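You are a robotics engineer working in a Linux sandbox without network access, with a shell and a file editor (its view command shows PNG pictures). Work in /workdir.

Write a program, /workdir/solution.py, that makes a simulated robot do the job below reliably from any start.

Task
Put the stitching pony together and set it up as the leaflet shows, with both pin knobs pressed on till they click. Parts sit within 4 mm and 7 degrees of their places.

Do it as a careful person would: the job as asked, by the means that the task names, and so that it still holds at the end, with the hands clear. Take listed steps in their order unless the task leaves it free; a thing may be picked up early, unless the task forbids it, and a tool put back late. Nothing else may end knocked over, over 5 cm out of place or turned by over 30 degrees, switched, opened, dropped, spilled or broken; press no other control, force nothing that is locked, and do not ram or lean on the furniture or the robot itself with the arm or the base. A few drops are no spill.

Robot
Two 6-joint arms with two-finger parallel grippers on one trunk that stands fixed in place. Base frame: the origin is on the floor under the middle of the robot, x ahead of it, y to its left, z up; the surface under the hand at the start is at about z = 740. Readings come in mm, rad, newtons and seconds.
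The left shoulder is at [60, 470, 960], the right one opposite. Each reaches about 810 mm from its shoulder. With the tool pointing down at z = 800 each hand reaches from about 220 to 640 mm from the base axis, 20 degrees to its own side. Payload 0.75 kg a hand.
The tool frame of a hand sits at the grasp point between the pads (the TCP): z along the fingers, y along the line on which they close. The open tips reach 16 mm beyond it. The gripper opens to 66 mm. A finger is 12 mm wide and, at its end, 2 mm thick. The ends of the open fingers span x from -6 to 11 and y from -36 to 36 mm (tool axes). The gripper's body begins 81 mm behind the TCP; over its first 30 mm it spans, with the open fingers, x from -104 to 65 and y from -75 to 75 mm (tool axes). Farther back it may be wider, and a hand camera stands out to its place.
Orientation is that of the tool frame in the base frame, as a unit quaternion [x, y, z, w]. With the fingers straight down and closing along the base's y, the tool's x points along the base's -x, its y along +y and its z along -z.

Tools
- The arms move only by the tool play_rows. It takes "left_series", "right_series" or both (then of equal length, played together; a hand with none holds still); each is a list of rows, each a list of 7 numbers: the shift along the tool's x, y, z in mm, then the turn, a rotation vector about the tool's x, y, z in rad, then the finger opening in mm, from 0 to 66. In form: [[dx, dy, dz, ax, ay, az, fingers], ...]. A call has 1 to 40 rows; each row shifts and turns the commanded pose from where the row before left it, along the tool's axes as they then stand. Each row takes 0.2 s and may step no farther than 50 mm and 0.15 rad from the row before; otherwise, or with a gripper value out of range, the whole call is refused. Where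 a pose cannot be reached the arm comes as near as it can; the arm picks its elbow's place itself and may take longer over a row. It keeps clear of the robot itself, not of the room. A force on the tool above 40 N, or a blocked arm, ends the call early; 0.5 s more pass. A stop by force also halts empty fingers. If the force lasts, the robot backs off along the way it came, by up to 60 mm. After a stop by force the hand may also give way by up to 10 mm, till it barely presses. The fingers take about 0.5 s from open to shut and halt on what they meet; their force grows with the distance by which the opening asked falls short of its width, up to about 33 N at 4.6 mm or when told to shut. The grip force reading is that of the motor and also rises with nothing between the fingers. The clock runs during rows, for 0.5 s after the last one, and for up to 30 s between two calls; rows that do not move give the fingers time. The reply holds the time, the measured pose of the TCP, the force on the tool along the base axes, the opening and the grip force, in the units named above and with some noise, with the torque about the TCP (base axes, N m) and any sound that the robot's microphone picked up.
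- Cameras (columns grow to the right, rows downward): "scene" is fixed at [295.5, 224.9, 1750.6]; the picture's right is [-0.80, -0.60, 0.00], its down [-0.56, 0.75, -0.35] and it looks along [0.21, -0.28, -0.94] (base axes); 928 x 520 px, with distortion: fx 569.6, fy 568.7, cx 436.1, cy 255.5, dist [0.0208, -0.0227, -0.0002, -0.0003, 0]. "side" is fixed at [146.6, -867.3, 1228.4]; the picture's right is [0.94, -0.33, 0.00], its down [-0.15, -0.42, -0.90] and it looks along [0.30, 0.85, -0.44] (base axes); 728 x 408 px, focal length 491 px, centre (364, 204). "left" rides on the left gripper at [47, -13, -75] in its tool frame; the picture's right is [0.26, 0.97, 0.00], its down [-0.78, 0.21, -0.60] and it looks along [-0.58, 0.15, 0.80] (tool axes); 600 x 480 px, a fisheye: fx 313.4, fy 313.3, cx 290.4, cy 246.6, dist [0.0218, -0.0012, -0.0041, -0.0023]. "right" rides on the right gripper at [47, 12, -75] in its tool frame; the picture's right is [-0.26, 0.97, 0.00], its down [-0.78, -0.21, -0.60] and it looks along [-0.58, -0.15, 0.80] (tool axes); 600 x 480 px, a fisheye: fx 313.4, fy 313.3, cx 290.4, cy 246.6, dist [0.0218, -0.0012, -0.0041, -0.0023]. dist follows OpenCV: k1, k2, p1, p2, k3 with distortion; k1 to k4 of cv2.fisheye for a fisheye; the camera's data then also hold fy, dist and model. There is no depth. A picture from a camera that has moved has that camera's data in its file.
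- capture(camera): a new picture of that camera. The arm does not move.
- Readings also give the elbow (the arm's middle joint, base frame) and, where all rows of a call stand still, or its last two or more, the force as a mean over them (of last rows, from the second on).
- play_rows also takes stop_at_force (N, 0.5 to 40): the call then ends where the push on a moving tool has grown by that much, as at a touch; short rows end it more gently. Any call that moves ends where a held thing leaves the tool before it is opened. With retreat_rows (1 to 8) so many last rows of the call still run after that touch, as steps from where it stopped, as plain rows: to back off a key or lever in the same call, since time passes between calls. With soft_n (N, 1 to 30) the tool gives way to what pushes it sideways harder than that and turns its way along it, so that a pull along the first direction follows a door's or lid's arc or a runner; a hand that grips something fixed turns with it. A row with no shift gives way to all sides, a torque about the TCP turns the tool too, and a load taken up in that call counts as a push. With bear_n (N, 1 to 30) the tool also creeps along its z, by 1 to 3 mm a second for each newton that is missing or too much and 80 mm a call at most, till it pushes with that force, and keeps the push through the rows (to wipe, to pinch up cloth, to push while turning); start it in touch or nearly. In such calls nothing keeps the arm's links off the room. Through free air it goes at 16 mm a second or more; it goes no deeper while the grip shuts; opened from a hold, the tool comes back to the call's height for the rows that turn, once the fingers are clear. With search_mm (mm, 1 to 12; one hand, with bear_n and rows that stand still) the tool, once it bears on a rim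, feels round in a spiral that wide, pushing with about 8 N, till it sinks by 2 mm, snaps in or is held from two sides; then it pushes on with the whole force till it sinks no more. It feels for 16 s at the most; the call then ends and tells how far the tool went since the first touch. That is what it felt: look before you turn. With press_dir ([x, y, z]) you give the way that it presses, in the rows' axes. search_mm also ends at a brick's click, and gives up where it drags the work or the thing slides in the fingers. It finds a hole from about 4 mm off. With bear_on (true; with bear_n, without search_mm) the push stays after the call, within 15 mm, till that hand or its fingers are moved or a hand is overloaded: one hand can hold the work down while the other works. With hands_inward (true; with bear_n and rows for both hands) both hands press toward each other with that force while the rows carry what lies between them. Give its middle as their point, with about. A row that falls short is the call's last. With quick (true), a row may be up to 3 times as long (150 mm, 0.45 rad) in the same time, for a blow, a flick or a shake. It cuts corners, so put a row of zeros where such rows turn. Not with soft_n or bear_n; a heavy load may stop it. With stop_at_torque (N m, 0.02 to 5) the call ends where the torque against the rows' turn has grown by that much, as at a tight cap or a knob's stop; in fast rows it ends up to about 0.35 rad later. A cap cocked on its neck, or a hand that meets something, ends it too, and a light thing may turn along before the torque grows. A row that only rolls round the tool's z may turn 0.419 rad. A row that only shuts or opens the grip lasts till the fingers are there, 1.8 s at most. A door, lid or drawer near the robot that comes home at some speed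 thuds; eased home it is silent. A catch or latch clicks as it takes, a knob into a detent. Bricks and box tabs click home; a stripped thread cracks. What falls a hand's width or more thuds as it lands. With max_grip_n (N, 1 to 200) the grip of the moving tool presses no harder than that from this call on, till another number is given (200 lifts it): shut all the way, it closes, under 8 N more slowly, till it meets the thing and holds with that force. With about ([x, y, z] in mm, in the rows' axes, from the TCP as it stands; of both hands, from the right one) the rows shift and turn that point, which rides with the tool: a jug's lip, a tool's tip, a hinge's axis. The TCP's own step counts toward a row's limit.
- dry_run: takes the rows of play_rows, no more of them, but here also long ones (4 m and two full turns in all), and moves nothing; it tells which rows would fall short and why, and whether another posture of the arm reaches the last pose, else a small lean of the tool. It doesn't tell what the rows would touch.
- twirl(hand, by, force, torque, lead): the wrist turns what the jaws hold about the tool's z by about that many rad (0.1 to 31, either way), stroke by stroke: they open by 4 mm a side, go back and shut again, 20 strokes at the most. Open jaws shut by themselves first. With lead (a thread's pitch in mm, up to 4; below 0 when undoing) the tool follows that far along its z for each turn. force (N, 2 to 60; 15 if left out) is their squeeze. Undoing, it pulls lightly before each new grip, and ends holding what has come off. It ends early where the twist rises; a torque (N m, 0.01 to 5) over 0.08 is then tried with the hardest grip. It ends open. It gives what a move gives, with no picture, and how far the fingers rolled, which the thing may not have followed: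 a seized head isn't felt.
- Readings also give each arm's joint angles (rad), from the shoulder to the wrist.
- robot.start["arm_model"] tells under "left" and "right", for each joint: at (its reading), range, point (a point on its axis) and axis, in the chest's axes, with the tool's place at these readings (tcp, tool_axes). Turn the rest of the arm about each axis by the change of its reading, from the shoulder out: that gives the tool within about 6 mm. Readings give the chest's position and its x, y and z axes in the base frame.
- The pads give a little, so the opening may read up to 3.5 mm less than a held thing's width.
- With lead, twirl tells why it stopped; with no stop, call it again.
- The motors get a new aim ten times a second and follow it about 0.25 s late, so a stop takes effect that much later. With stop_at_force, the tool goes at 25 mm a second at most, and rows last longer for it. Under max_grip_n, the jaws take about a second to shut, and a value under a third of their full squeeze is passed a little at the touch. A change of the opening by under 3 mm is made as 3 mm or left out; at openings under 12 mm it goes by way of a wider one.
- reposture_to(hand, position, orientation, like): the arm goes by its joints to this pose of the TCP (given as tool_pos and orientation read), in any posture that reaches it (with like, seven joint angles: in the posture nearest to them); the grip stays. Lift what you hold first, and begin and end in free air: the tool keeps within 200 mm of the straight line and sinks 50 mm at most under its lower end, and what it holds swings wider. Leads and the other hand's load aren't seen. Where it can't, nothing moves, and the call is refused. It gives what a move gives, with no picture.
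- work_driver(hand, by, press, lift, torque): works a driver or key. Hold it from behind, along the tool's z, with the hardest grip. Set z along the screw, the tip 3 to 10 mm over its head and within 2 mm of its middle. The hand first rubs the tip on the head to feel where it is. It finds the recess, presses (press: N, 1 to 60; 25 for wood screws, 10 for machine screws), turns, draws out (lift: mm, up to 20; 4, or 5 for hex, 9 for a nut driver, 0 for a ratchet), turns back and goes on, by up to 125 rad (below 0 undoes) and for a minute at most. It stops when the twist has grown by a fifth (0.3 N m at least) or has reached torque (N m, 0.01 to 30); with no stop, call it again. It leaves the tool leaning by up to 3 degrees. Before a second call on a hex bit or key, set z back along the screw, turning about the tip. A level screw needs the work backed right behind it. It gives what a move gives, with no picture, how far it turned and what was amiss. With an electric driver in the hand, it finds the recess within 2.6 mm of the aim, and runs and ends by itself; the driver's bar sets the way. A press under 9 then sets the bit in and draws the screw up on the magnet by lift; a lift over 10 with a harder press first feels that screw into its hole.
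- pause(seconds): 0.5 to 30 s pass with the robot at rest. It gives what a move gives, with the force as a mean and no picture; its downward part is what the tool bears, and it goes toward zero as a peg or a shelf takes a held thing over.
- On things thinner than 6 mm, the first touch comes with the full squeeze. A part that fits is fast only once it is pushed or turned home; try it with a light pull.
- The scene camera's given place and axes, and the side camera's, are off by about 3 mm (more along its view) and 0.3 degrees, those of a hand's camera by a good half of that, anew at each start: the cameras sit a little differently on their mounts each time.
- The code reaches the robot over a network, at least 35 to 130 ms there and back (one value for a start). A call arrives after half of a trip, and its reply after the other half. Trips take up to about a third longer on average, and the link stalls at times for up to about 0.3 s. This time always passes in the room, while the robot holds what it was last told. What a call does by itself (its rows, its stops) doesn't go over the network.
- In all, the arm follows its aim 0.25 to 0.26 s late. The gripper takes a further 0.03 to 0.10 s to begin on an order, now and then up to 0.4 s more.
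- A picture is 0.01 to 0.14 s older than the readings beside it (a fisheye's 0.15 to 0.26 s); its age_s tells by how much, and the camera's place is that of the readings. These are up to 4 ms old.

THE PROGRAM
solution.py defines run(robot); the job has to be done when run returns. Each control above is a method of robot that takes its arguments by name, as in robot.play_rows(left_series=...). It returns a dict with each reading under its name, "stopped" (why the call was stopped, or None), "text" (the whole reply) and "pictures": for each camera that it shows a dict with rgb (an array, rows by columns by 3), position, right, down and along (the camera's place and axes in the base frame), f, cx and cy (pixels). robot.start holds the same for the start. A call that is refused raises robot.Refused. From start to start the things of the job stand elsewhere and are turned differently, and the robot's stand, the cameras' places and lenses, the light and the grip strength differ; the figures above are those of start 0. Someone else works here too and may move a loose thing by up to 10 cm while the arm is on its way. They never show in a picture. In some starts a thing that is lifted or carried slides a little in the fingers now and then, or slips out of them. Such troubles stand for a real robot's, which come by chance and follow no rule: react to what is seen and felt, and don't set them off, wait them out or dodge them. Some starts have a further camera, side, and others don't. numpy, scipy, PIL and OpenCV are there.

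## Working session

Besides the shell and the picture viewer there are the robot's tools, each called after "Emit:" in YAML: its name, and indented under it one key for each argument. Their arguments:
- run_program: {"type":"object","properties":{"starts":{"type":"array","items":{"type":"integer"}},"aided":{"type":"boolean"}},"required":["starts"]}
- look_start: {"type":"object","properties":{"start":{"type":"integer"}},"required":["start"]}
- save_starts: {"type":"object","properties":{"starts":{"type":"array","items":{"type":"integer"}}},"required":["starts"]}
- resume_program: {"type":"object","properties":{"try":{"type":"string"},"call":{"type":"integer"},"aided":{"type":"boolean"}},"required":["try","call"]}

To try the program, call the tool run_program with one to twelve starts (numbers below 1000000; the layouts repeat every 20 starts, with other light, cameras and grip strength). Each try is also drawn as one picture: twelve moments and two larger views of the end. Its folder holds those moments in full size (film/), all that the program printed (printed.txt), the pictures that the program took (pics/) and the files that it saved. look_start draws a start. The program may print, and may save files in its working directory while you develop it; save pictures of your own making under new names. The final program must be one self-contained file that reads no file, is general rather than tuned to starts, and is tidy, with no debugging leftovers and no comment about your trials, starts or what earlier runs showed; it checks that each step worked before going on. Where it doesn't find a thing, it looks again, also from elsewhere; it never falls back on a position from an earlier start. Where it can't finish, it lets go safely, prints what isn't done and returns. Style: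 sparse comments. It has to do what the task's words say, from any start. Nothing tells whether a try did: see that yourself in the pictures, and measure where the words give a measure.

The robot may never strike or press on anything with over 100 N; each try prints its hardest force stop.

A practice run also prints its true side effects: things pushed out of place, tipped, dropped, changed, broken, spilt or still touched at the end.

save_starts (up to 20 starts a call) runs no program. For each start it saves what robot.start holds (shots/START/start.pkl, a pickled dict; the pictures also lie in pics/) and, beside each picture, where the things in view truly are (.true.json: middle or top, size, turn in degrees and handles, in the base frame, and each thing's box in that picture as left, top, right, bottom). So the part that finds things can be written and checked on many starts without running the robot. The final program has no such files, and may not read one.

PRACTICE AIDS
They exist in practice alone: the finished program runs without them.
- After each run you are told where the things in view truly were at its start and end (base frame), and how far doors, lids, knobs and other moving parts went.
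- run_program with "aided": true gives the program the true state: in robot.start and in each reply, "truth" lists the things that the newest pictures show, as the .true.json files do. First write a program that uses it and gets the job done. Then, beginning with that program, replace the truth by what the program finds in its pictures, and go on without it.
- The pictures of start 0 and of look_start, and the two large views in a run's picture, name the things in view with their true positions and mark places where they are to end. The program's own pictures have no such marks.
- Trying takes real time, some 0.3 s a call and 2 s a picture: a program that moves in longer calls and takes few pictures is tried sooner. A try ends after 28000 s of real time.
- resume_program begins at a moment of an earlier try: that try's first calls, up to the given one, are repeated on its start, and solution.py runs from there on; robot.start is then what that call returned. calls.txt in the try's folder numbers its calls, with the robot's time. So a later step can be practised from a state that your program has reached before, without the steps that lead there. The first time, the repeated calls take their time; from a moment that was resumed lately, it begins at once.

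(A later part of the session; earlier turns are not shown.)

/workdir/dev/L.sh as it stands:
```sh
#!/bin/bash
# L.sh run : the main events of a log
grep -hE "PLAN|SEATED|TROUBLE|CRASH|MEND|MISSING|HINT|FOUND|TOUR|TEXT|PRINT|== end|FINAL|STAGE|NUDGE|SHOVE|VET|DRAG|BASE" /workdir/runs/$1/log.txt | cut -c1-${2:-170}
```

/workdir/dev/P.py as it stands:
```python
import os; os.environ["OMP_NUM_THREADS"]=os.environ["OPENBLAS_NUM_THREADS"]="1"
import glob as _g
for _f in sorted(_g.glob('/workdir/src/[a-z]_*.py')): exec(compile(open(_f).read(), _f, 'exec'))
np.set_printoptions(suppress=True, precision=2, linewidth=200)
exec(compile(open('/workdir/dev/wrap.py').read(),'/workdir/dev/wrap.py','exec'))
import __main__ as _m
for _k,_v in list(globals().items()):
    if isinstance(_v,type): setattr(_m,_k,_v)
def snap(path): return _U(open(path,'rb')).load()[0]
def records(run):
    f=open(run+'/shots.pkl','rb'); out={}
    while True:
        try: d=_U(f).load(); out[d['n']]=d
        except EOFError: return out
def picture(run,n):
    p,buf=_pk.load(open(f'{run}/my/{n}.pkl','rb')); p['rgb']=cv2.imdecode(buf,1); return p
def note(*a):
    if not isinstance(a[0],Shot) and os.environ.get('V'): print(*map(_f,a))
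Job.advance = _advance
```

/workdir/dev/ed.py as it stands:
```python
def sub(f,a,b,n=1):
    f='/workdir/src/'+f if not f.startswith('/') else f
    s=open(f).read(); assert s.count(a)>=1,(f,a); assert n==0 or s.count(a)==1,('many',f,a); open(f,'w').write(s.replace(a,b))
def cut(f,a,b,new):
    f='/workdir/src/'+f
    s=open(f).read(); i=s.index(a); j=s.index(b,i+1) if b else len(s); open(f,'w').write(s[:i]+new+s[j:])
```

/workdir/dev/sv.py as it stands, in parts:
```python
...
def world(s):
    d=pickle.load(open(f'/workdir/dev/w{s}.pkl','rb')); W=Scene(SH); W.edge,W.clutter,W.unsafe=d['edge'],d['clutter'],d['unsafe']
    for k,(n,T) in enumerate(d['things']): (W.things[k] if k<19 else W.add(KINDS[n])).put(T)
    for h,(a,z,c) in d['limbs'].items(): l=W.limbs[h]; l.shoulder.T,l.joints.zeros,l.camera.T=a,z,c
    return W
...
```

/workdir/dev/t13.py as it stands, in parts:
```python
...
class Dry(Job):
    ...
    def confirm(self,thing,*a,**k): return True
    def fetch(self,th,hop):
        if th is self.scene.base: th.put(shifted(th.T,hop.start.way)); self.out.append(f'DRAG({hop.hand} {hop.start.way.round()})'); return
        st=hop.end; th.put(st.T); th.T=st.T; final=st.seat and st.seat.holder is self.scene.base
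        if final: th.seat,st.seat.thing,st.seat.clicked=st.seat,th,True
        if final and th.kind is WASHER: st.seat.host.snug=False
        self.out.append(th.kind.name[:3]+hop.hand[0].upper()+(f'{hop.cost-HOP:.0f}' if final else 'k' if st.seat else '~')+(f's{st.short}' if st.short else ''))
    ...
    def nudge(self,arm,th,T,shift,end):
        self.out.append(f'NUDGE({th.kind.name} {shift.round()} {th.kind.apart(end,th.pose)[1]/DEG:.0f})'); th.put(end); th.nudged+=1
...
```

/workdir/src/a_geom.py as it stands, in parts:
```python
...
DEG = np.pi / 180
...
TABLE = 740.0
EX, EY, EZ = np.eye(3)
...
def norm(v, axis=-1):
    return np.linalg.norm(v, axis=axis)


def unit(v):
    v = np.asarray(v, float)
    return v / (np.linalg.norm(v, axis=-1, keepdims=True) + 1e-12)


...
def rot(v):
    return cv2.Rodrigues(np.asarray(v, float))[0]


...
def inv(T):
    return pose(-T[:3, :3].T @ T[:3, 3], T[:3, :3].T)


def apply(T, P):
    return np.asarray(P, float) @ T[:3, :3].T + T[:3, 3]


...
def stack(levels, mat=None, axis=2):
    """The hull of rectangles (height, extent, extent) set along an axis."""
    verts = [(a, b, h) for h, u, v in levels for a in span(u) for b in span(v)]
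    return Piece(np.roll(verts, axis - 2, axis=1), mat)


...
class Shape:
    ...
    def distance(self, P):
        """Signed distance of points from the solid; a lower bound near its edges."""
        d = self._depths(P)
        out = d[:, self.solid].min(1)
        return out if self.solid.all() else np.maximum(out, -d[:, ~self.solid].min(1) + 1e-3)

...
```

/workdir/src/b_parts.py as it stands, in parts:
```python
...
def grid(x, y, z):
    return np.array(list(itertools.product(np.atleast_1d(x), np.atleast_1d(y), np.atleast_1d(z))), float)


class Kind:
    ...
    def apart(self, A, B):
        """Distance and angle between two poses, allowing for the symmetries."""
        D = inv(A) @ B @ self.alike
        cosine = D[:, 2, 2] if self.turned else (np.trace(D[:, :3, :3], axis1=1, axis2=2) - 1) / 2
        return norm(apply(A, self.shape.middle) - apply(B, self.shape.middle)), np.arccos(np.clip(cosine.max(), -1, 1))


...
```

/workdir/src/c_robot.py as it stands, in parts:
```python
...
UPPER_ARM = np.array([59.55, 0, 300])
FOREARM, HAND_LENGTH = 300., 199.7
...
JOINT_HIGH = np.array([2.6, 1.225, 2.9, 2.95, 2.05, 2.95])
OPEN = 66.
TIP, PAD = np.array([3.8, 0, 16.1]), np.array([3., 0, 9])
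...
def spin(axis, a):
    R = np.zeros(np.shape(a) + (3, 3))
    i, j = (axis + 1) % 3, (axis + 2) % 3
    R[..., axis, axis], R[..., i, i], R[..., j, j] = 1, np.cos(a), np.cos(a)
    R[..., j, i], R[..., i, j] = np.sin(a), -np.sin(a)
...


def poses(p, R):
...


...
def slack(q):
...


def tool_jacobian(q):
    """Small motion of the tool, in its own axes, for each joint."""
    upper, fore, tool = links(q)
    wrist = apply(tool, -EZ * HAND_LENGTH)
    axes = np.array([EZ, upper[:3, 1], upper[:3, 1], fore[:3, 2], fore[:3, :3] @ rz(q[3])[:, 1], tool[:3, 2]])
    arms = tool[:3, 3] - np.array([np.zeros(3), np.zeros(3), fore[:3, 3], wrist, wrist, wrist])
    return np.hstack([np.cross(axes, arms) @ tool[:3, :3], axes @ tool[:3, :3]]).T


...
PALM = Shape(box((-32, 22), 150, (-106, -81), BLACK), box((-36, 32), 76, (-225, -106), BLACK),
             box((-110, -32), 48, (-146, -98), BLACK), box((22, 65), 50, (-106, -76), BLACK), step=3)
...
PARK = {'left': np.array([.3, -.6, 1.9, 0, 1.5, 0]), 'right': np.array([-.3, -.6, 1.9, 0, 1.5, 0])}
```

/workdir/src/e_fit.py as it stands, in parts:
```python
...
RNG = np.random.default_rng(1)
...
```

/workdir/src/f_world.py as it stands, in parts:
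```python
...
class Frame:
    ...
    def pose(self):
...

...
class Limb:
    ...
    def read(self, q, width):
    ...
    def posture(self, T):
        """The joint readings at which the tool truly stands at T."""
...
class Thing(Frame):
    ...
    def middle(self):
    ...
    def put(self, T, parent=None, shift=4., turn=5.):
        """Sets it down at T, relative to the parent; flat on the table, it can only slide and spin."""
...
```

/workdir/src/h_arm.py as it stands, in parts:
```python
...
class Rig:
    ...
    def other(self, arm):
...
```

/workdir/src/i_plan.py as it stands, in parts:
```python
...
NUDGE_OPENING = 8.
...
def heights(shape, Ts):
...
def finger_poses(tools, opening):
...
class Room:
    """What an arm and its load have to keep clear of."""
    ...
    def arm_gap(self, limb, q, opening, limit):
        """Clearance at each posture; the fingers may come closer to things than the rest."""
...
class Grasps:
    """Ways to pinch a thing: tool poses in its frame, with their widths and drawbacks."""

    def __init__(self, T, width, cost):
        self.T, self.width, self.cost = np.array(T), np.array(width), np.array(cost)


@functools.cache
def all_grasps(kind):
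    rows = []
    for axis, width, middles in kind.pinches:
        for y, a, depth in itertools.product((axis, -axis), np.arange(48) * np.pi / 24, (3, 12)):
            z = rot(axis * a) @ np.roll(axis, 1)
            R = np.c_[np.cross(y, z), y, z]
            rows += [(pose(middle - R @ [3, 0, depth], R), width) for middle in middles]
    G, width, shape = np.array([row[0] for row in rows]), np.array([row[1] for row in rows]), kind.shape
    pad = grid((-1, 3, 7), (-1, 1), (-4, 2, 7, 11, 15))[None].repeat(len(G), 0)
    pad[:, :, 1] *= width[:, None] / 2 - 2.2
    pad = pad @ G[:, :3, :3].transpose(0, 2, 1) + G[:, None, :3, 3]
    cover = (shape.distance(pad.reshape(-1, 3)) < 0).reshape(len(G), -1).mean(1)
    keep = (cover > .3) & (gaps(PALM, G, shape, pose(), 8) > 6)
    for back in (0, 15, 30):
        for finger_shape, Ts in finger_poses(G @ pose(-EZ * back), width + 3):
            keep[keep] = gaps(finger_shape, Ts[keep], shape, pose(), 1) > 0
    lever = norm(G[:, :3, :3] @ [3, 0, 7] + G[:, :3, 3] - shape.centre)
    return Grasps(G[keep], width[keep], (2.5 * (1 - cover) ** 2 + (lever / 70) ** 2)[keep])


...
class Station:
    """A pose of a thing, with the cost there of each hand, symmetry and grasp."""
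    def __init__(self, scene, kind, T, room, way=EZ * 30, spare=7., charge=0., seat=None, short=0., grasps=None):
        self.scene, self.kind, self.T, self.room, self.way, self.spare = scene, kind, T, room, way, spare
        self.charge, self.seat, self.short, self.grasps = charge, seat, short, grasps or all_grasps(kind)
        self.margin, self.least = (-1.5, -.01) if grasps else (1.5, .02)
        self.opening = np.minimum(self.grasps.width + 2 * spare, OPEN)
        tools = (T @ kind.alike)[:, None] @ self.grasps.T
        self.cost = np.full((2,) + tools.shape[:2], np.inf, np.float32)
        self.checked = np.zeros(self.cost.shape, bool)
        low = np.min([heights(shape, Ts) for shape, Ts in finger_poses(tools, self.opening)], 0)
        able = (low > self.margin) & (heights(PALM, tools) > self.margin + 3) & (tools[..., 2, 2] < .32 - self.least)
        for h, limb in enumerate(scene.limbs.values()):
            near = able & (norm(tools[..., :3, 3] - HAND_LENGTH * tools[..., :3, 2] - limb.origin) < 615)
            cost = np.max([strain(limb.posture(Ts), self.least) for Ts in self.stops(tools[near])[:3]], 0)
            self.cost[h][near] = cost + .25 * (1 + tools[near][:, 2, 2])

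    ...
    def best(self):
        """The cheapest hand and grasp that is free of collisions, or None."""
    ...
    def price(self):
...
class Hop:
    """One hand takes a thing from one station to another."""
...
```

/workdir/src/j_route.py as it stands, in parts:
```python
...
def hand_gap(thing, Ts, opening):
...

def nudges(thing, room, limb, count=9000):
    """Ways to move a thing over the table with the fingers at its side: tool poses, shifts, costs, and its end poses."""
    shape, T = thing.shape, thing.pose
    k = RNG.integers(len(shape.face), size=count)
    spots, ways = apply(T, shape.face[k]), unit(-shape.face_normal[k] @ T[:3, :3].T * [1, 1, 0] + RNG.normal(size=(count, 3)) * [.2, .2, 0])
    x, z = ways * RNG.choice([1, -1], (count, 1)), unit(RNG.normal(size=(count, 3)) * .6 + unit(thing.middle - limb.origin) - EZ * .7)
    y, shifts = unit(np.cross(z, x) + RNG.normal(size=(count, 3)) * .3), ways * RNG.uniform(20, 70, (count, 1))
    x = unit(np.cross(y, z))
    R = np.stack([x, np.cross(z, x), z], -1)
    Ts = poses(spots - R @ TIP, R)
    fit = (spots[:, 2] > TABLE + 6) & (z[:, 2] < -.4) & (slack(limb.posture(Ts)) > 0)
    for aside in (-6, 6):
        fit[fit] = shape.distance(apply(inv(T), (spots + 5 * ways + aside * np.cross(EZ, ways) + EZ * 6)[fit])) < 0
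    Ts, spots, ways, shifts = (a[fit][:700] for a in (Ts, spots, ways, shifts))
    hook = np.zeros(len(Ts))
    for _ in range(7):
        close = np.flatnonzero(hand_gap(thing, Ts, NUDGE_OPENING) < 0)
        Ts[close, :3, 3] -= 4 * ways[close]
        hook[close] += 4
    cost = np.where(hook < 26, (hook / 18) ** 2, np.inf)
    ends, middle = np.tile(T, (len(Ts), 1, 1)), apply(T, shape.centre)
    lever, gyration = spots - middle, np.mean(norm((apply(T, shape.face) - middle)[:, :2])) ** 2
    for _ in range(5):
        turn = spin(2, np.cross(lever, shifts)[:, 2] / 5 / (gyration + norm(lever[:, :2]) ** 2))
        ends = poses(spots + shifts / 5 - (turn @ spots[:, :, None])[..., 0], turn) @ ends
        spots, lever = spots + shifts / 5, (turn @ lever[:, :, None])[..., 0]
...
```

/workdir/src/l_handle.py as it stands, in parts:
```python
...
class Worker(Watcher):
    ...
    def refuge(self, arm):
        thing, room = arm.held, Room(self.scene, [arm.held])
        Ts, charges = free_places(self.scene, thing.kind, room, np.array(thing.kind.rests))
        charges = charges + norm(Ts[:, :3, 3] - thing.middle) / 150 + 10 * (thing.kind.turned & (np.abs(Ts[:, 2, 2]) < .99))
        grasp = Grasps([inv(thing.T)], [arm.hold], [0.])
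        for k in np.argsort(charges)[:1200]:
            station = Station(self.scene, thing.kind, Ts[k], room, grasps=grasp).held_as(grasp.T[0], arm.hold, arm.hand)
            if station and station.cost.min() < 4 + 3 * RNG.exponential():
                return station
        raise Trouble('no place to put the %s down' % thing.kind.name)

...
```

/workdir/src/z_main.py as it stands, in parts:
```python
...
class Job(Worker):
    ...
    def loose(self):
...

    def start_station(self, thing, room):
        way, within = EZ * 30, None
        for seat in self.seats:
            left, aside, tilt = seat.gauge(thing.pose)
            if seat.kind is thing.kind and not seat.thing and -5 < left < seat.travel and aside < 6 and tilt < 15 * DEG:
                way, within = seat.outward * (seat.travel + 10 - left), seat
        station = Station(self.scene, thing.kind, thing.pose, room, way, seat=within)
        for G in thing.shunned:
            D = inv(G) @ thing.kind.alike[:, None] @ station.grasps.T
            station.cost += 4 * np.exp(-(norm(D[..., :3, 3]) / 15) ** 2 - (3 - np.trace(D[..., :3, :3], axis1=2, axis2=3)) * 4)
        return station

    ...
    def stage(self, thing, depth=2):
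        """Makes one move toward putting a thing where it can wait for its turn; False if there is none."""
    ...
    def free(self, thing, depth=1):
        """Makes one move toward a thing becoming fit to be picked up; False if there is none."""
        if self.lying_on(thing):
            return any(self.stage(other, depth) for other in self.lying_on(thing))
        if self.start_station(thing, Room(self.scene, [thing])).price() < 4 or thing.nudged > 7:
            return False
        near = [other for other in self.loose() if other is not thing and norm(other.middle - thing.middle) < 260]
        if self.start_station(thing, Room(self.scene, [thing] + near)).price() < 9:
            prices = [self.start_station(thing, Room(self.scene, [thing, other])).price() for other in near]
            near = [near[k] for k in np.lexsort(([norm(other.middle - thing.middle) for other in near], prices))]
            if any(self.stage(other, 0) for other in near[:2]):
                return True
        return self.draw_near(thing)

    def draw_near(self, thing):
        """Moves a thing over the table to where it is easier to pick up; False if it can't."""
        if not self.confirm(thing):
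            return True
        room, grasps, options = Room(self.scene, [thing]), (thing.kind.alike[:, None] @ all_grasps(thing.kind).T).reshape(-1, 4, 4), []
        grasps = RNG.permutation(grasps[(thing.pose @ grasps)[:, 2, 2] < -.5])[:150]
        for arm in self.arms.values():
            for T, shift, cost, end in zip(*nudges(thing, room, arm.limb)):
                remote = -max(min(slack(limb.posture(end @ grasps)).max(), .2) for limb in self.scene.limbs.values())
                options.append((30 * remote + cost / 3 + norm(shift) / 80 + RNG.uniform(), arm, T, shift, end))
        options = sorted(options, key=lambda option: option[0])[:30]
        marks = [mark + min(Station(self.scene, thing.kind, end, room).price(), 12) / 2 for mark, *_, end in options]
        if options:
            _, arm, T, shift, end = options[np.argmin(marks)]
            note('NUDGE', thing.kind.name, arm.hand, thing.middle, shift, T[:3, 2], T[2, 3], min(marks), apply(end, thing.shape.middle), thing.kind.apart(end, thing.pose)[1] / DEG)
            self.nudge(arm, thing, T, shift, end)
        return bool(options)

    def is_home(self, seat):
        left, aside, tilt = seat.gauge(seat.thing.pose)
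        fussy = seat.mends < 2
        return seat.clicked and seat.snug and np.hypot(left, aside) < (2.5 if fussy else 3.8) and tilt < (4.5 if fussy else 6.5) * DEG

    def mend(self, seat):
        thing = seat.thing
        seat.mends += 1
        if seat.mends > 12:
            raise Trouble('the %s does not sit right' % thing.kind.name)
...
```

```bash
cd /workdir/dev; cat > t23.py <<'E'
from sv import *
for s,name,xy in ((6,'knob',(623,32)),(17,'knob',(702,-127)),(17,'cover',(762,-290)),(7,'jaw',(629,-43)),(4,'knob',(653,-40)),(18,'beeswax',None),(9,'jaw',(632,118)),(9,'jaw',(716,348)),(1,'jaw',(661,227)),(10,'jaw',(765,346))):
    W=world(s)
    for h,l in W.limbs.items(): l.read(PARK[h],OPEN)
    th=min((t for t in W.parts if t.kind.name==name),key=lambda t:norm(t.middle[:2]-(xy or (0,0))))
    room=Room(W,[th]); fixed=Room(W,[t for t in W.parts]); G=all_grasps(th.kind); tools=((th.pose@th.kind.alike)[:,None]@G.T).reshape(-1,4,4); op=np.tile(np.minimum(G.width+14,66),len(th.kind.alike))
    low=np.min([heights(sh,Ts) for sh,Ts in finger_poses(tools,op)],0); ok=(low>1.5)&(heights(PALM,tools)>4.5)
    for h,l in W.limbs.items():
        q=l.posture(tools); a=ok&(slack(q)>.0)
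        if not ok.any() or slack(q[ok]).max()<-.15: continue
        out=[s,name,th.middle.round(),h,'best slack',round(slack(q[ok]).max(),3),'n',a.sum()]
        if a.any():
            i=np.flatnonzero(a); g=room.arm_gap(l,q[i],op[i],8); gf=fixed.arm_gap(l,q[i],op[i],8); sb=slack(l.posture(tools[i]@pose(-EZ*40))); su=slack(l.posture(pose(EZ*30)@tools[i]))
            out+=['gap',g.max().round(1),gf.max().round(1),'free',(g>1.5).sum(),'slack',slack(q[i][g>1.5]).max().round(3) if (g>1.5).any() else None,'back ok',((sb>.02)&(g>1.5)).sum(),'up ok',((su>.02)&(g>1.5)).sum()]
        print(*out)
E
python3 t23.py
```

```text
6 knob [623.00  32.00 749.00] left best slack 0.1 n 44 gap 0.4 0.4 free 0 slack None back ok 0 up ok 0
6 knob [623.00  32.00 749.00] right best slack -0.085 n 0
17 knob [ 702.00 -127.00  749.00] right best slack 0.042 n 14 gap 3.9 5.1 free 2 slack 0.011 back ok 2 up ok 2
17 cover [ 762.00 -290.00  751.00] right best slack -0.001 n 0
7 jaw [629.00 -43.00 770.00] right best slack 0.084 n 11 gap -0.1 -0.1 free 0 slack None back ok 0 up ok 0
4 knob [653.00 -40.00 749.00] right best slack 0.023 n 4 gap -8.1 3.7 free 0 slack None back ok 0 up ok 0
18 beeswax [587.00 -22.00 752.00] right best slack 0.027 n 16 gap -9.0 -9.0 free 0 slack None back ok 0 up ok 0
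9 jaw [632.00 118.00 754.00] left best slack -0.096 n 0
```

```bash
cd /workdir/dev; cat > /tmp/e2.py <<'E'
from ed import *
cut('i_plan.py','@functools.cache','    keep = (cover','''@functools.cache
def all_grasps(kind, frail=False):
    """The sound grasps of a kind, or those by the very tips that just serve to fetch it from afar."""
    rows, spots = [], grid((-1, 3, 7), 0, (13, 16, 19)) if frail else grid(3, 0, (3, 12))
    for axis, width, middles in kind.pinches:
        for y, a, spot in itertools.product((axis, -axis), np.arange(48) * np.pi / 24, spots):
            z = rot(axis * a) @ np.roll(axis, 1)
            R = np.c_[np.cross(y, z), y, z]
            rows += [(pose(middle - R @ spot, R), width) for middle in middles]
    G, width, shape = np.array([row[0] for row in rows]), np.array([row[1] for row in rows]), kind.shape
    pad = grid((-1, 3, 7), (-1, 1), (-4, 2, 7, 11, 15))[None].repeat(len(G), 0)
    pad[:, :, 1] *= width[:, None] / 2 - (1.2 if frail else 2.2)
    pad = pad @ G[:, :3, :3].transpose(0, 2, 1) + G[:, None, :3, 3]
    cover = (shape.distance(pad.reshape(-1, 3)) < 0).reshape(len(G), -1).mean(1)
''')
sub('i_plan.py','keep = (cover > .3) &','keep = (cover > (.12 if frail else .3)) &')
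sub('i_plan.py','(2.5 * (1 - cover) ** 2 + (lever / 70) ** 2)[keep])','((2.5 + 6 * frail) * (1 - cover) ** 2 + (lever / 70) ** 2)[keep], .5 if frail else 1.5)')
sub('i_plan.py','''    """Ways to pinch a thing: tool poses in its frame, with their widths and drawbacks."""

    def __init__(self, T, width, cost):
        self.T, self.width, self.cost = np.array(T), np.array(width), np.array(cost)
''','''    """Ways to pinch a thing: tool poses in its frame, their widths and drawbacks, and the clearance that they need."""

    def __init__(self, T, width, cost, margin=-1.5):
        self.T, self.width, self.cost, self.margin = np.array(T), np.array(width), np.array(cost), margin
''')
sub('i_plan.py',"self.margin, self.least = (-1.5, -.01) if grasps else (1.5, .02)","self.margin, self.least = self.grasps.margin, .005 + self.grasps.margin / 100")
sub('c_robot.py','def tool_jacobian','''def overreach(origin, T):
    """How far the wrist would have to go beyond its reach for the tool to stand at T."""
    wrist = T[..., :3, 3] - T[..., :3, 2] * HAND_LENGTH - origin
    elbow = spin(1, JOINT_HIGH[1]) @ UPPER_ARM
    return np.hypot(np.maximum(norm(wrist[..., :2]) - elbow[0], 0), wrist[..., 2] - elbow[2]) - FOREARM


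def tool_jacobian''')
cut('z_main.py','    def draw_near','    def is_home','''    def draw_near(self, thing):
        """Takes a thing by the very tips, or else pushes it, to where it is easier to pick up; False if it can't."""
        if not self.confirm(thing):
            return True
        room, options = Room(self.scene, [thing]), []
        start = self.start_station(thing, room, all_grasps(thing.kind, True))
        note('  FRAIL', thing.kind.name, start.price())
        if start.price() < 16:
            thing.nudged += 1
            self.fetch(thing, Hop(start, None, *start.best(), 0.))
            return True
        grasps = (thing.kind.alike[:, None] @ all_grasps(thing.kind).T).reshape(-1, 4, 4)
        grasps = RNG.permutation(grasps[(thing.pose @ grasps)[:, 2, 2] < -.6])[:200]
        for arm in self.arms.values():
            for T, shift, cost, end in zip(*nudges(thing, room, arm.limb)):
                remote = min(overreach(limb.origin, end @ grasps).min() for limb in self.scene.limbs.values())
                options.append((max(remote, -40) / 6 + cost / 3 + norm(shift) / 80 + RNG.uniform(), arm, T, shift, end))
        options = sorted(options, key=lambda option: option[0])[:30]
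        marks = [mark + min(Station(self.scene, thing.kind, end, room).price(), 12) / 2 for mark, *_, end in options]
        if options:
            _, arm, T, shift, end = options[np.argmin(marks)]
            note('NUDGE', thing.kind.name, arm.hand, thing.middle, shift, T[:3, 2], T[2, 3], min(marks), apply(end, thing.shape.middle), thing.kind.apart(end, thing.pose)[1] / DEG)
            self.nudge(arm, thing, T, shift, end)
        return bool(options)

''')
sub('z_main.py','def start_station(self, thing, room):','def start_station(self, thing, room, grasps=None):')
sub('z_main.py','room, way, seat=within)','room, way, seat=within, grasps=grasps)')
sub('l_handle.py','''        charges = charges + norm(Ts[:, :3, 3] - thing.middle) / 150 + 10''','''        charges += np.maximum(norm((Ts[:, :3, 3] - arm.limb.origin)[:, :2]) - 540, 0) / 15
        charges += norm(Ts[:, :3, 3] - thing.middle) / 150 + 10''')
sub('/workdir/dev/t13.py',"        st=hop.end; th.put","""        if not hop.end:
            a=self.arms[hop.hand]; a.held,a.hold=th,hop.width; T0=th.T; th.T,th.parent=inv(hop.grasp),a.limb.tool; a.limb.read(a.limb.posture(T0@hop.grasp),OPEN)
            st=self.refuge(a); a.held=None; a.limb.read(PARK[a.hand],OPEN); th.put(st.T); self.out.append(f'FRAIL({th.kind.name} {hop.start.price():.1f} {th.middle.round()})'); return
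        st=hop.end; th.put""")
sub('/workdir/dev/L.sh','NUDGE|','NUDGE|FRAIL|')
E
PYTHONPATH=. python3 /tmp/e2.py && (python3 t13.py 1 4 6 7 > /tmp/o1 2>&1 & python3 t13.py 9 10 17 18 > /tmp/o2 2>&1; wait; cat /tmp/o1 /tmp/o2)
```

```text
1 39 NUDGE(jaw [-48.00  38.00   0.00] 34) wasL~ spaL0 jawL1 jawL5 covR3 covR5 draR4 wasL2 shove0 wedL1 reeL0 reeL0 golR1 bluR~ bluL0 knoL2 knoR2 neeL~ neeR0 beeL~ beeR1
4 48 spaL0 jawL0 jawLk jawL1 covR~ covL1 covR~ covR5 draR9s20 shove0 wasR~ wasL2 shove0 wedL1 reeL0 reeL0 bluR~ bluL0 golR~ golL0 knoL1 knoR~ knoL1 neeR3 beeR4
6 41 wasL~ FRAIL(knob 7.2 [427.00  96.00 749.00]) spaL0 jawL1 jawL5 covR~ covL1 covR~ covL1 draR~ draR7s45 shove1 wasL2 shove0 wedL1 reeL0 reeL0 bluL0 golR~ golL0 knoL1 knoL2 neeL1 beeR2
7 34 FRAIL(jaw 4.9 [ 600.00 -279.00  749.00]) spaL1 jawR1 jawLk jawLk jawL1 covR1 covR2 draR4 wasL~ wasL3 shove0 wedL1 reeL0 reeL0 golR0 bluR~ bluL0 knoR1 knoR4 neeR0 beeR1
9 48 NUDGE(jaw [49.00 10.00 -0.00] 26) NUDGE(jaw [69.00  1.00  0.00] 39) NUDGE(jaw [ 14.00 -20.00   0.00] 3) spaL0 jawL~ jawL1 NUDGE(jaw [40.00 46.00  0.00] 5) NUDGE(jaw [ 17.00 -42.00   0.00] 25) FAIL(no way to place the jaw) covR2 covR~ covL1 draR5 wasR~ wasL3 shove0 wedR~ wedL3 reeL0 reeL0 golR~ golL0 bluR~ bluL0 knoL2 knoR~ knoL1 neeR1 beeR2
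10 32 DRAG(left [-42.00   0.00   0.00]) NUDGE(jaw [ 29.00 -23.00  -0.00] 15) NUDGE(jaw [35.00 40.00 -0.00] 9) NUDGE(jaw [20.00 20.00 -0.00] 6) NUDGE(jaw [16.00 13.00  0.00] 4) spaL0 jawL1 FAIL(no way to place the jaw) covR4 covR~ covL2 draR~ draL5 wasL~ wasR5 shove0 wedR1 reeL1 reeR2 bluR0 golR0 knoR1 knoR1 neeL0 beeL2
17 53 DRAG(left [ -0.00 -42.00   0.00]) jawL~ FRAIL(knob 8.5 [ 544.00 -230.00  749.00]) spaL0 jawL1 jawL4 covR~ covL2 FAIL(no way to place the cover) draR~ draR10s70 shove1 wasL3 shove0 wedR~ wedL1 reeL0 reeL0 golL1 bluR~ bluL0 knoR~ knoL1 knoR~ knoL1 neeR0 beeR2
18 50 NUDGE(beeswax [-11.00  34.00   0.00] 41) beeR~ spaL0 jawL1 jawLk jawL2 covR1 covR~ covR2 draR4 wasR~ wasL2 shove0 wedR~ wedL1 reeL0 reeL0 bluL0 golR1 knoR2 knoR~ knoL1 neeR0 beeR1
```

```bash
cd /workdir/dev; cat > t24.py <<'E'
from sv import *
import sys
for s,name,xy in ((17,'cover',(762,-290)),(9,'jaw',(632,118)),(9,'jaw',(716,348)),(1,'jaw',(661,227)),(10,'jaw',(765,346))):
    W=world(s)
    for h,l in W.limbs.items(): l.read(PARK[h],OPEN)
    th=min((t for t in W.parts if t.kind.name==name),key=lambda t:norm(t.middle[:2]-(xy or (0,0))))
    room=Room(W,[th]); G=all_grasps(th.kind,True); st=Station(W,th.kind,th.pose,room,grasps=G)
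    tools=((th.pose@th.kind.alike)[:,None]@G.T).reshape(-1,4,4)
    l=min(W.limbs.values(),key=lambda l:norm(l.origin-th.middle))
    print(s,name,th.middle,th.pose[:3,2],'frail n',np.isfinite(st.cost).sum(),st.price(),'slack',slack(l.posture(tools)).max(), overreach(l.origin,tools).min())
    t=time.time(); Ts,sh,c,ends=nudges(th,room,l); print('  n',len(c),time.time()-t)
    grasps=(th.kind.alike[:,None]@all_grasps(th.kind).T).reshape(-1,4,4); grasps=grasps[(th.pose@grasps)[:,2,2]<-.6]
    rem=np.array([overreach(l.origin,e@grasps).min() for e in ends]); print('  now',overreach(l.origin,th.pose@grasps).min())
    for k in np.argsort(rem)[:4]: print('  ',rem[k].round(),c[k].round(1),Ts[k][:3,3].round(),sh[k].round(),Ts[k][:3,2])
E
python3 t24.py
```

```text
17 cover [ 762.37 -289.82  751.30] [-0.00  0.00  1.00] frail n 18 inf slack 0.03184574745404389 -6.7211098252379315
  n 0 0.07616090774536133
  now 0.2672420595899325
9 jaw [632.32 117.88 753.85] [-0.02 -1.00  0.00] frail n 0 inf slack 0.060503099480724964 -19.88288230451036
  n 9 0.5559494495391846
  now 8.15374447166829
   -7.0 3.6 [600.00 105.00 762.00] [31.00  1.00  0.00] [ 0.31 -0.43 -0.85]
   63.0 2.0 [601.00 163.00 762.00] [25.00 -3.00 -0.00] [ 0.35 -0.48 -0.80]
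   64.0 3.3 [599.00 129.00 762.00] [42.00  0.00 -0.00] [ 0.42 -0.32 -0.85]
   70.0 1.5 [596.00 187.00 762.00] [33.00  2.00 -0.00] [ 0.22 -0.26 -0.94]
9 jaw [716.28 348.00 753.85] [0.27 0.96 0.00] frail n 0 inf slack 0.04774837865852177 -16.687341135982763
  n 23 0.4705088138580322
  now 65.01524235386233
   23.0 4.8 [689.00 389.00 761.00] [46.00  1.00 -0.00] [ 0.58 -0.26 -0.77]
   34.0 3.3 [692.00 385.00 763.00] [43.00 -8.00 -0.00] [ 0.44 -0.10 -0.89]
   35.0 3.8 [685.00 384.00 760.00] [ 51.00 -21.00  -0.00] [ 0.48 -0.10 -0.87]
   40.0 5.0 [688.00 376.00 761.00] [37.00 -5.00 -0.00] [ 0.60  0.30 -0.74]
1 jaw [663.25 230.13 749.02] [0.47 0.88 0.08] frail n 0 inf slack 0.07240064963820503 -22.73348049295072
  n 12 0.6033496856689453
  now 45.56945531854382
   7.0 2.1 [637.00 258.00 765.00] [35.00 17.00  0.00] [ 0.38 -0.14 -0.91]
   21.0 3.5 [601.00 149.00 760.00] [14.00 53.00  0.00] [ 0.59  0.12 -0.80]
   30.0 4.4 [644.00 268.00 758.00] [26.00  4.00  0.00] [ 0.22 -0.76 -0.61]
   33.0 2.8 [598.00 153.00 761.00] [21.00 51.00  0.00] [ 0.58 -0.06 -0.81]
10 jaw [766.81 347.27 753.85] [-0.55 -0.84  0.00] frail n 0 inf slack 0.028880323832255472 -8.971685540439296
  n 14 0.4269869327545166
  now 69.42782616251719
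   -19.0 3.3 [707.00 273.00 769.00] [-9.00 60.00  0.00] [ 0.61  0.08 -0.79]
   39.0 2.8 [763.00 409.00 762.00] [ 16.00 -13.00  -0.00] [ 0.69 -0.14 -0.71]
   45.0 4.0 [700.00 283.00 774.00] [23.00 51.00 -0.00] [ 0.51 -0.12 -0.85]
   54.0 5.5 [712.00 268.00 770.00] [ 8.00 29.00  0.00] [ 0.55 -0.30 -0.78]
```

```bash
cd /workdir/dev; cat > /tmp/e3.py <<'E'
from ed import *
cut('j_route.py','def nudges','    hook = np.zeros','''def nudges(thing, room, limb, count=4000):
    """Ways to move a thing over the table with the fingers at its side: tool poses, shifts, costs, and its end poses."""
    shape, T = thing.shape, thing.pose
    spots, ways = apply(T, shape.face), -shape.face_normal @ T[:3, :3].T * [1, 1, 0]
    spots[:, 2] = np.maximum(spots[:, 2] - 8, TABLE + 4)
    fit = norm(ways) > .8
    for aside in (-6, 6):
        fit &= shape.distance(apply(inv(T), spots + 5 * ways + aside * np.cross(EZ, ways) + EZ * 6)) < 0
    k = RNG.choice(np.flatnonzero(fit), count) if fit.any() else np.zeros(0, int)
    spots, noise = spots[k], RNG.normal(size=(3, len(k), 3))
    ways = unit(ways[k] + noise[0] * [.25, .25, 0])
    z = unit(noise[1] * .4 + unit(thing.middle - limb.origin) - EZ)
    y = unit(np.cross(z, ways * RNG.choice([1, -1], (len(k), 1))) + noise[2] * .2)
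    x = unit(np.cross(y, z))
    R = np.stack([x, np.cross(z, x), z], -1)
    Ts = poses(spots - R @ TIP, R)
    fit = np.flatnonzero((z[:, 2] < -.4) & (slack(limb.posture(poses(Ts[:, :3, 3] - 12 * ways, R))) > 0))[:900]
    Ts, spots, ways = Ts[fit], spots[fit], ways[fit]
    shifts = ways * RNG.uniform(20, 75, (len(fit), 1))
''')
sub('j_route.py','''    hook = np.zeros(len(Ts))
    for _ in range(7):
        close = np.flatnonzero(hand_gap(thing, Ts, NUDGE_OPENING) < 0)
''','''    hook, close = np.zeros(len(Ts)), np.arange(len(Ts))
    for _ in range(7):
        close = close[hand_gap(thing, Ts[close], NUDGE_OPENING) < 0]
''')
cut('z_main.py','        near = [other for other','    def is_home','''        near = [other for other in self.loose() if other is not thing and norm(other.middle - thing.middle) < 260]
        for frail, bearable in ((False, 9), (True, 16)):
            def start(*gone):
                return self.start_station(thing, Room(self.scene, [thing, *gone]), all_grasps(thing.kind, frail))
            station = start()
            note('  FRAIL', thing.kind.name, frail, station.price())
            if frail and station.price() < bearable:
                thing.nudged += 1
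                self.fetch(thing, Hop(station, None, *station.best(), 0.))
                return True
            if start(*near).price() < min(bearable, station.price() - 1):
                near.sort(key=lambda other: (start(other).price(), norm(other.middle - thing.middle)))
                if any(self.stage(other, 0) for other in near[:2]):
                    return True
        return self.draw_near(thing)

    def draw_near(self, thing):
        """Pushes a thing to where it is easier to pick up; False if it can't."""
        if not self.confirm(thing):
            return True
        room, grasps = Room(self.scene, [thing]), (thing.kind.alike[:, None] @ all_grasps(thing.kind).T).reshape(-1, 4, 4)
        grasps, options = RNG.permutation(grasps[(thing.pose @ grasps)[:, 2, 2] < -.6])[:200], []
        for arm in self.arms.values():
            for T, shift, cost, end in zip(*nudges(thing, room, arm.limb)):
                remote = min(overreach(limb.origin, end @ grasps).min(initial=200) for limb in self.scene.limbs.values())
                options.append((max(remote, -40) / 6 + cost / 3 + norm(shift) / 80 + RNG.uniform(), arm, T, shift, end))
        options = sorted(options, key=lambda option: option[0])[:30]
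        marks = [mark + min(Station(self.scene, thing.kind, end, room).price(), 12) / 2 for mark, *_, end in options]
        if options:
            _, arm, T, shift, end = options[np.argmin(marks)]
            note('NUDGE', thing.kind.name, arm.hand, thing.middle, shift, T[:3, 2], T[2, 3], min(marks), apply(end, thing.shape.middle), thing.kind.apart(end, thing.pose)[1] / DEG)
            self.nudge(arm, thing, T, shift, end)
        return bool(options)

''')
E
PYTHONPATH=. python3 /tmp/e3.py && python3 t24.py
```

```text
17 cover [ 762.37 -289.82  751.30] [-0.00  0.00  1.00] frail n 18 inf slack 0.03184574745404389 -6.7211098252379315
  n 9 0.44565677642822266
  now 0.2672420595899325
   -2.0 2.7 [ 734.00 -307.00  767.00] [26.00 -9.00  0.00] [ 0.67  0.26 -0.69]
   1.0 3.2 [ 735.00 -301.00  768.00] [ 25.00 -18.00   0.00] [ 0.69  0.04 -0.72]
   7.0 2.0 [ 736.00 -281.00  765.00] [ 16.00 -13.00   0.00] [ 0.59  0.27 -0.76]
   8.0 4.0 [ 742.00 -276.00  767.00] [18.00 -8.00  0.00] [ 0.67  0.30 -0.68]
9 jaw [632.32 117.88 753.85] [-0.02 -1.00  0.00] frail n 0 inf slack 0.060503099480724964 -19.88288230451036
  n 15 0.9750330448150635
  now 8.15374447166829
   -4.0 3.5 [596.00 104.00 760.00] [25.00  2.00 -0.00] [ 0.17 -0.49 -0.85]
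   6.0 3.2 [594.00 107.00 761.00] [23.00  2.00 -0.00] [ 0.32 -0.25 -0.91]
   16.0 5.3 [595.00 120.00 758.00] [29.00 -4.00  0.00] [ 0.22 -0.37 -0.90]
   50.0 3.3 [600.00 144.00 762.00] [25.00 -5.00 -0.00] [ 0.18 -0.41 -0.89]
9 jaw [716.28 348.00 753.85] [0.27 0.96 0.00] frail n 0 inf slack 0.04774837865852177 -16.687341135982763
  n 19 0.8211338520050049
  now 65.01524235386233
   9.0 7.5 [766.00 386.00 772.00] [-45.00  16.00   0.00] [ 0.72  0.04 -0.70]
   23.0 4.9 [689.00 384.00 761.00] [ 63.00 -21.00  -0.00] [ 0.56 -0.16 -0.81]
   32.0 4.8 [684.00 387.00 757.00] [ 52.00 -13.00   0.00] [ 0.47 -0.38 -0.79]
   42.0 5.1 [689.00 383.00 761.00] [29.00  4.00 -0.00] [ 0.34 -0.06 -0.94]
1 jaw [663.25 230.13 749.02] [0.47 0.88 0.08] frail n 0 inf slack 0.07240064963820503 -22.73348049295072
  n 33 0.6946179866790771
  now 45.56945531854382
   -37.0 3.7 [704.00 228.00 770.00] [-40.00  47.00   0.00] [ 0.49 -0.46 -0.74]
   -18.0 5.6 [667.00 310.00 760.00] [56.00 -9.00 -0.00] [ 0.45 -0.27 -0.85]
   -6.0 6.7 [703.00 322.00 760.00] [-64.00 -39.00   0.00] [ 0.36  0.02 -0.93]
   6.0 4.8 [661.00 299.00 760.00] [ 36.00 -18.00  -0.00] [ 0.39 -0.34 -0.85]
10 jaw [766.81 347.27 753.85] [-0.55 -0.84  0.00] frail n 0 inf slack 0.028880323832255472 -8.971685540439296
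  n 20 0.7864036560058594
  now 69.42782616251719
   -28.0 3.3 [699.00 276.00 764.00] [-3.00 74.00  0.00] [ 0.63  0.07 -0.77]
   10.0 3.8 [702.00 271.00 768.00] [-5.00 41.00  0.00] [ 0.63 -0.09 -0.77]
   10.0 4.2 [706.00 273.00 767.00] [-3.00 47.00 -0.00] [ 0.53  0.01 -0.85]
   44.0 4.6 [746.00 392.00 757.00] [ 24.00 -20.00   0.00] [ 0.68 -0.03 -0.74]
```

```bash
cd /workdir; wc -l src/*.py; ls dev
```

```text
   321 src/a_geom.py
   166 src/b_parts.py
   103 src/c_robot.py
   144 src/d_view.py
   189 src/e_fit.py
   320 src/f_world.py
   261 src/g_find.py
   185 src/h_arm.py
   241 src/i_plan.py
   151 src/j_route.py
   135 src/k_look.py
   304 src/l_handle.py
   261 src/z_main.py
  2781 total
L.sh
P.py
__pycache__
armfit.py
ba.py
body.pkl
build.py
cfg.json
col.py
col2.py
col3.py
colours.pkl
ed.py
exp_body.py
exp_grasp.py
exp_leaf.py
exp_step.py
f1.py
f2.py
f3.py
fit1.py
fit2.py
fit3.py
fit4.py
fit5.py
fit6.py
fitfinger.py
fric.py
init.pkl
kin.py
par.py
rows.pkl
show.py
snap0.pkl
st2.pkl
st3.pkl
st4.pkl
st5.pkl
st6.pkl
sv.py
t1.py
t10.py
t11.py
t12.py
t13.py
t14.py
t15.py
t16.py
t17.py
t18.py
t19.py
t2.py
t20.py
t21.py
t22.py
t23.py
t24.py
t3.py
t4.py
t5.py
t6.py
t7.py
t8.py
t9.py
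w0.pkl
w1.pkl
w10.pkl
w11.pkl
w12.pkl
w13.pkl
w14.pkl
w15.pkl
w16.pkl
w17.pkl
w18.pkl
w19.pkl
w2.pkl
w3.pkl
w4.pkl
w5.pkl
w6.pkl
w7.pkl
w8.pkl
w9.pkl
wrap.py
zoom.py
```

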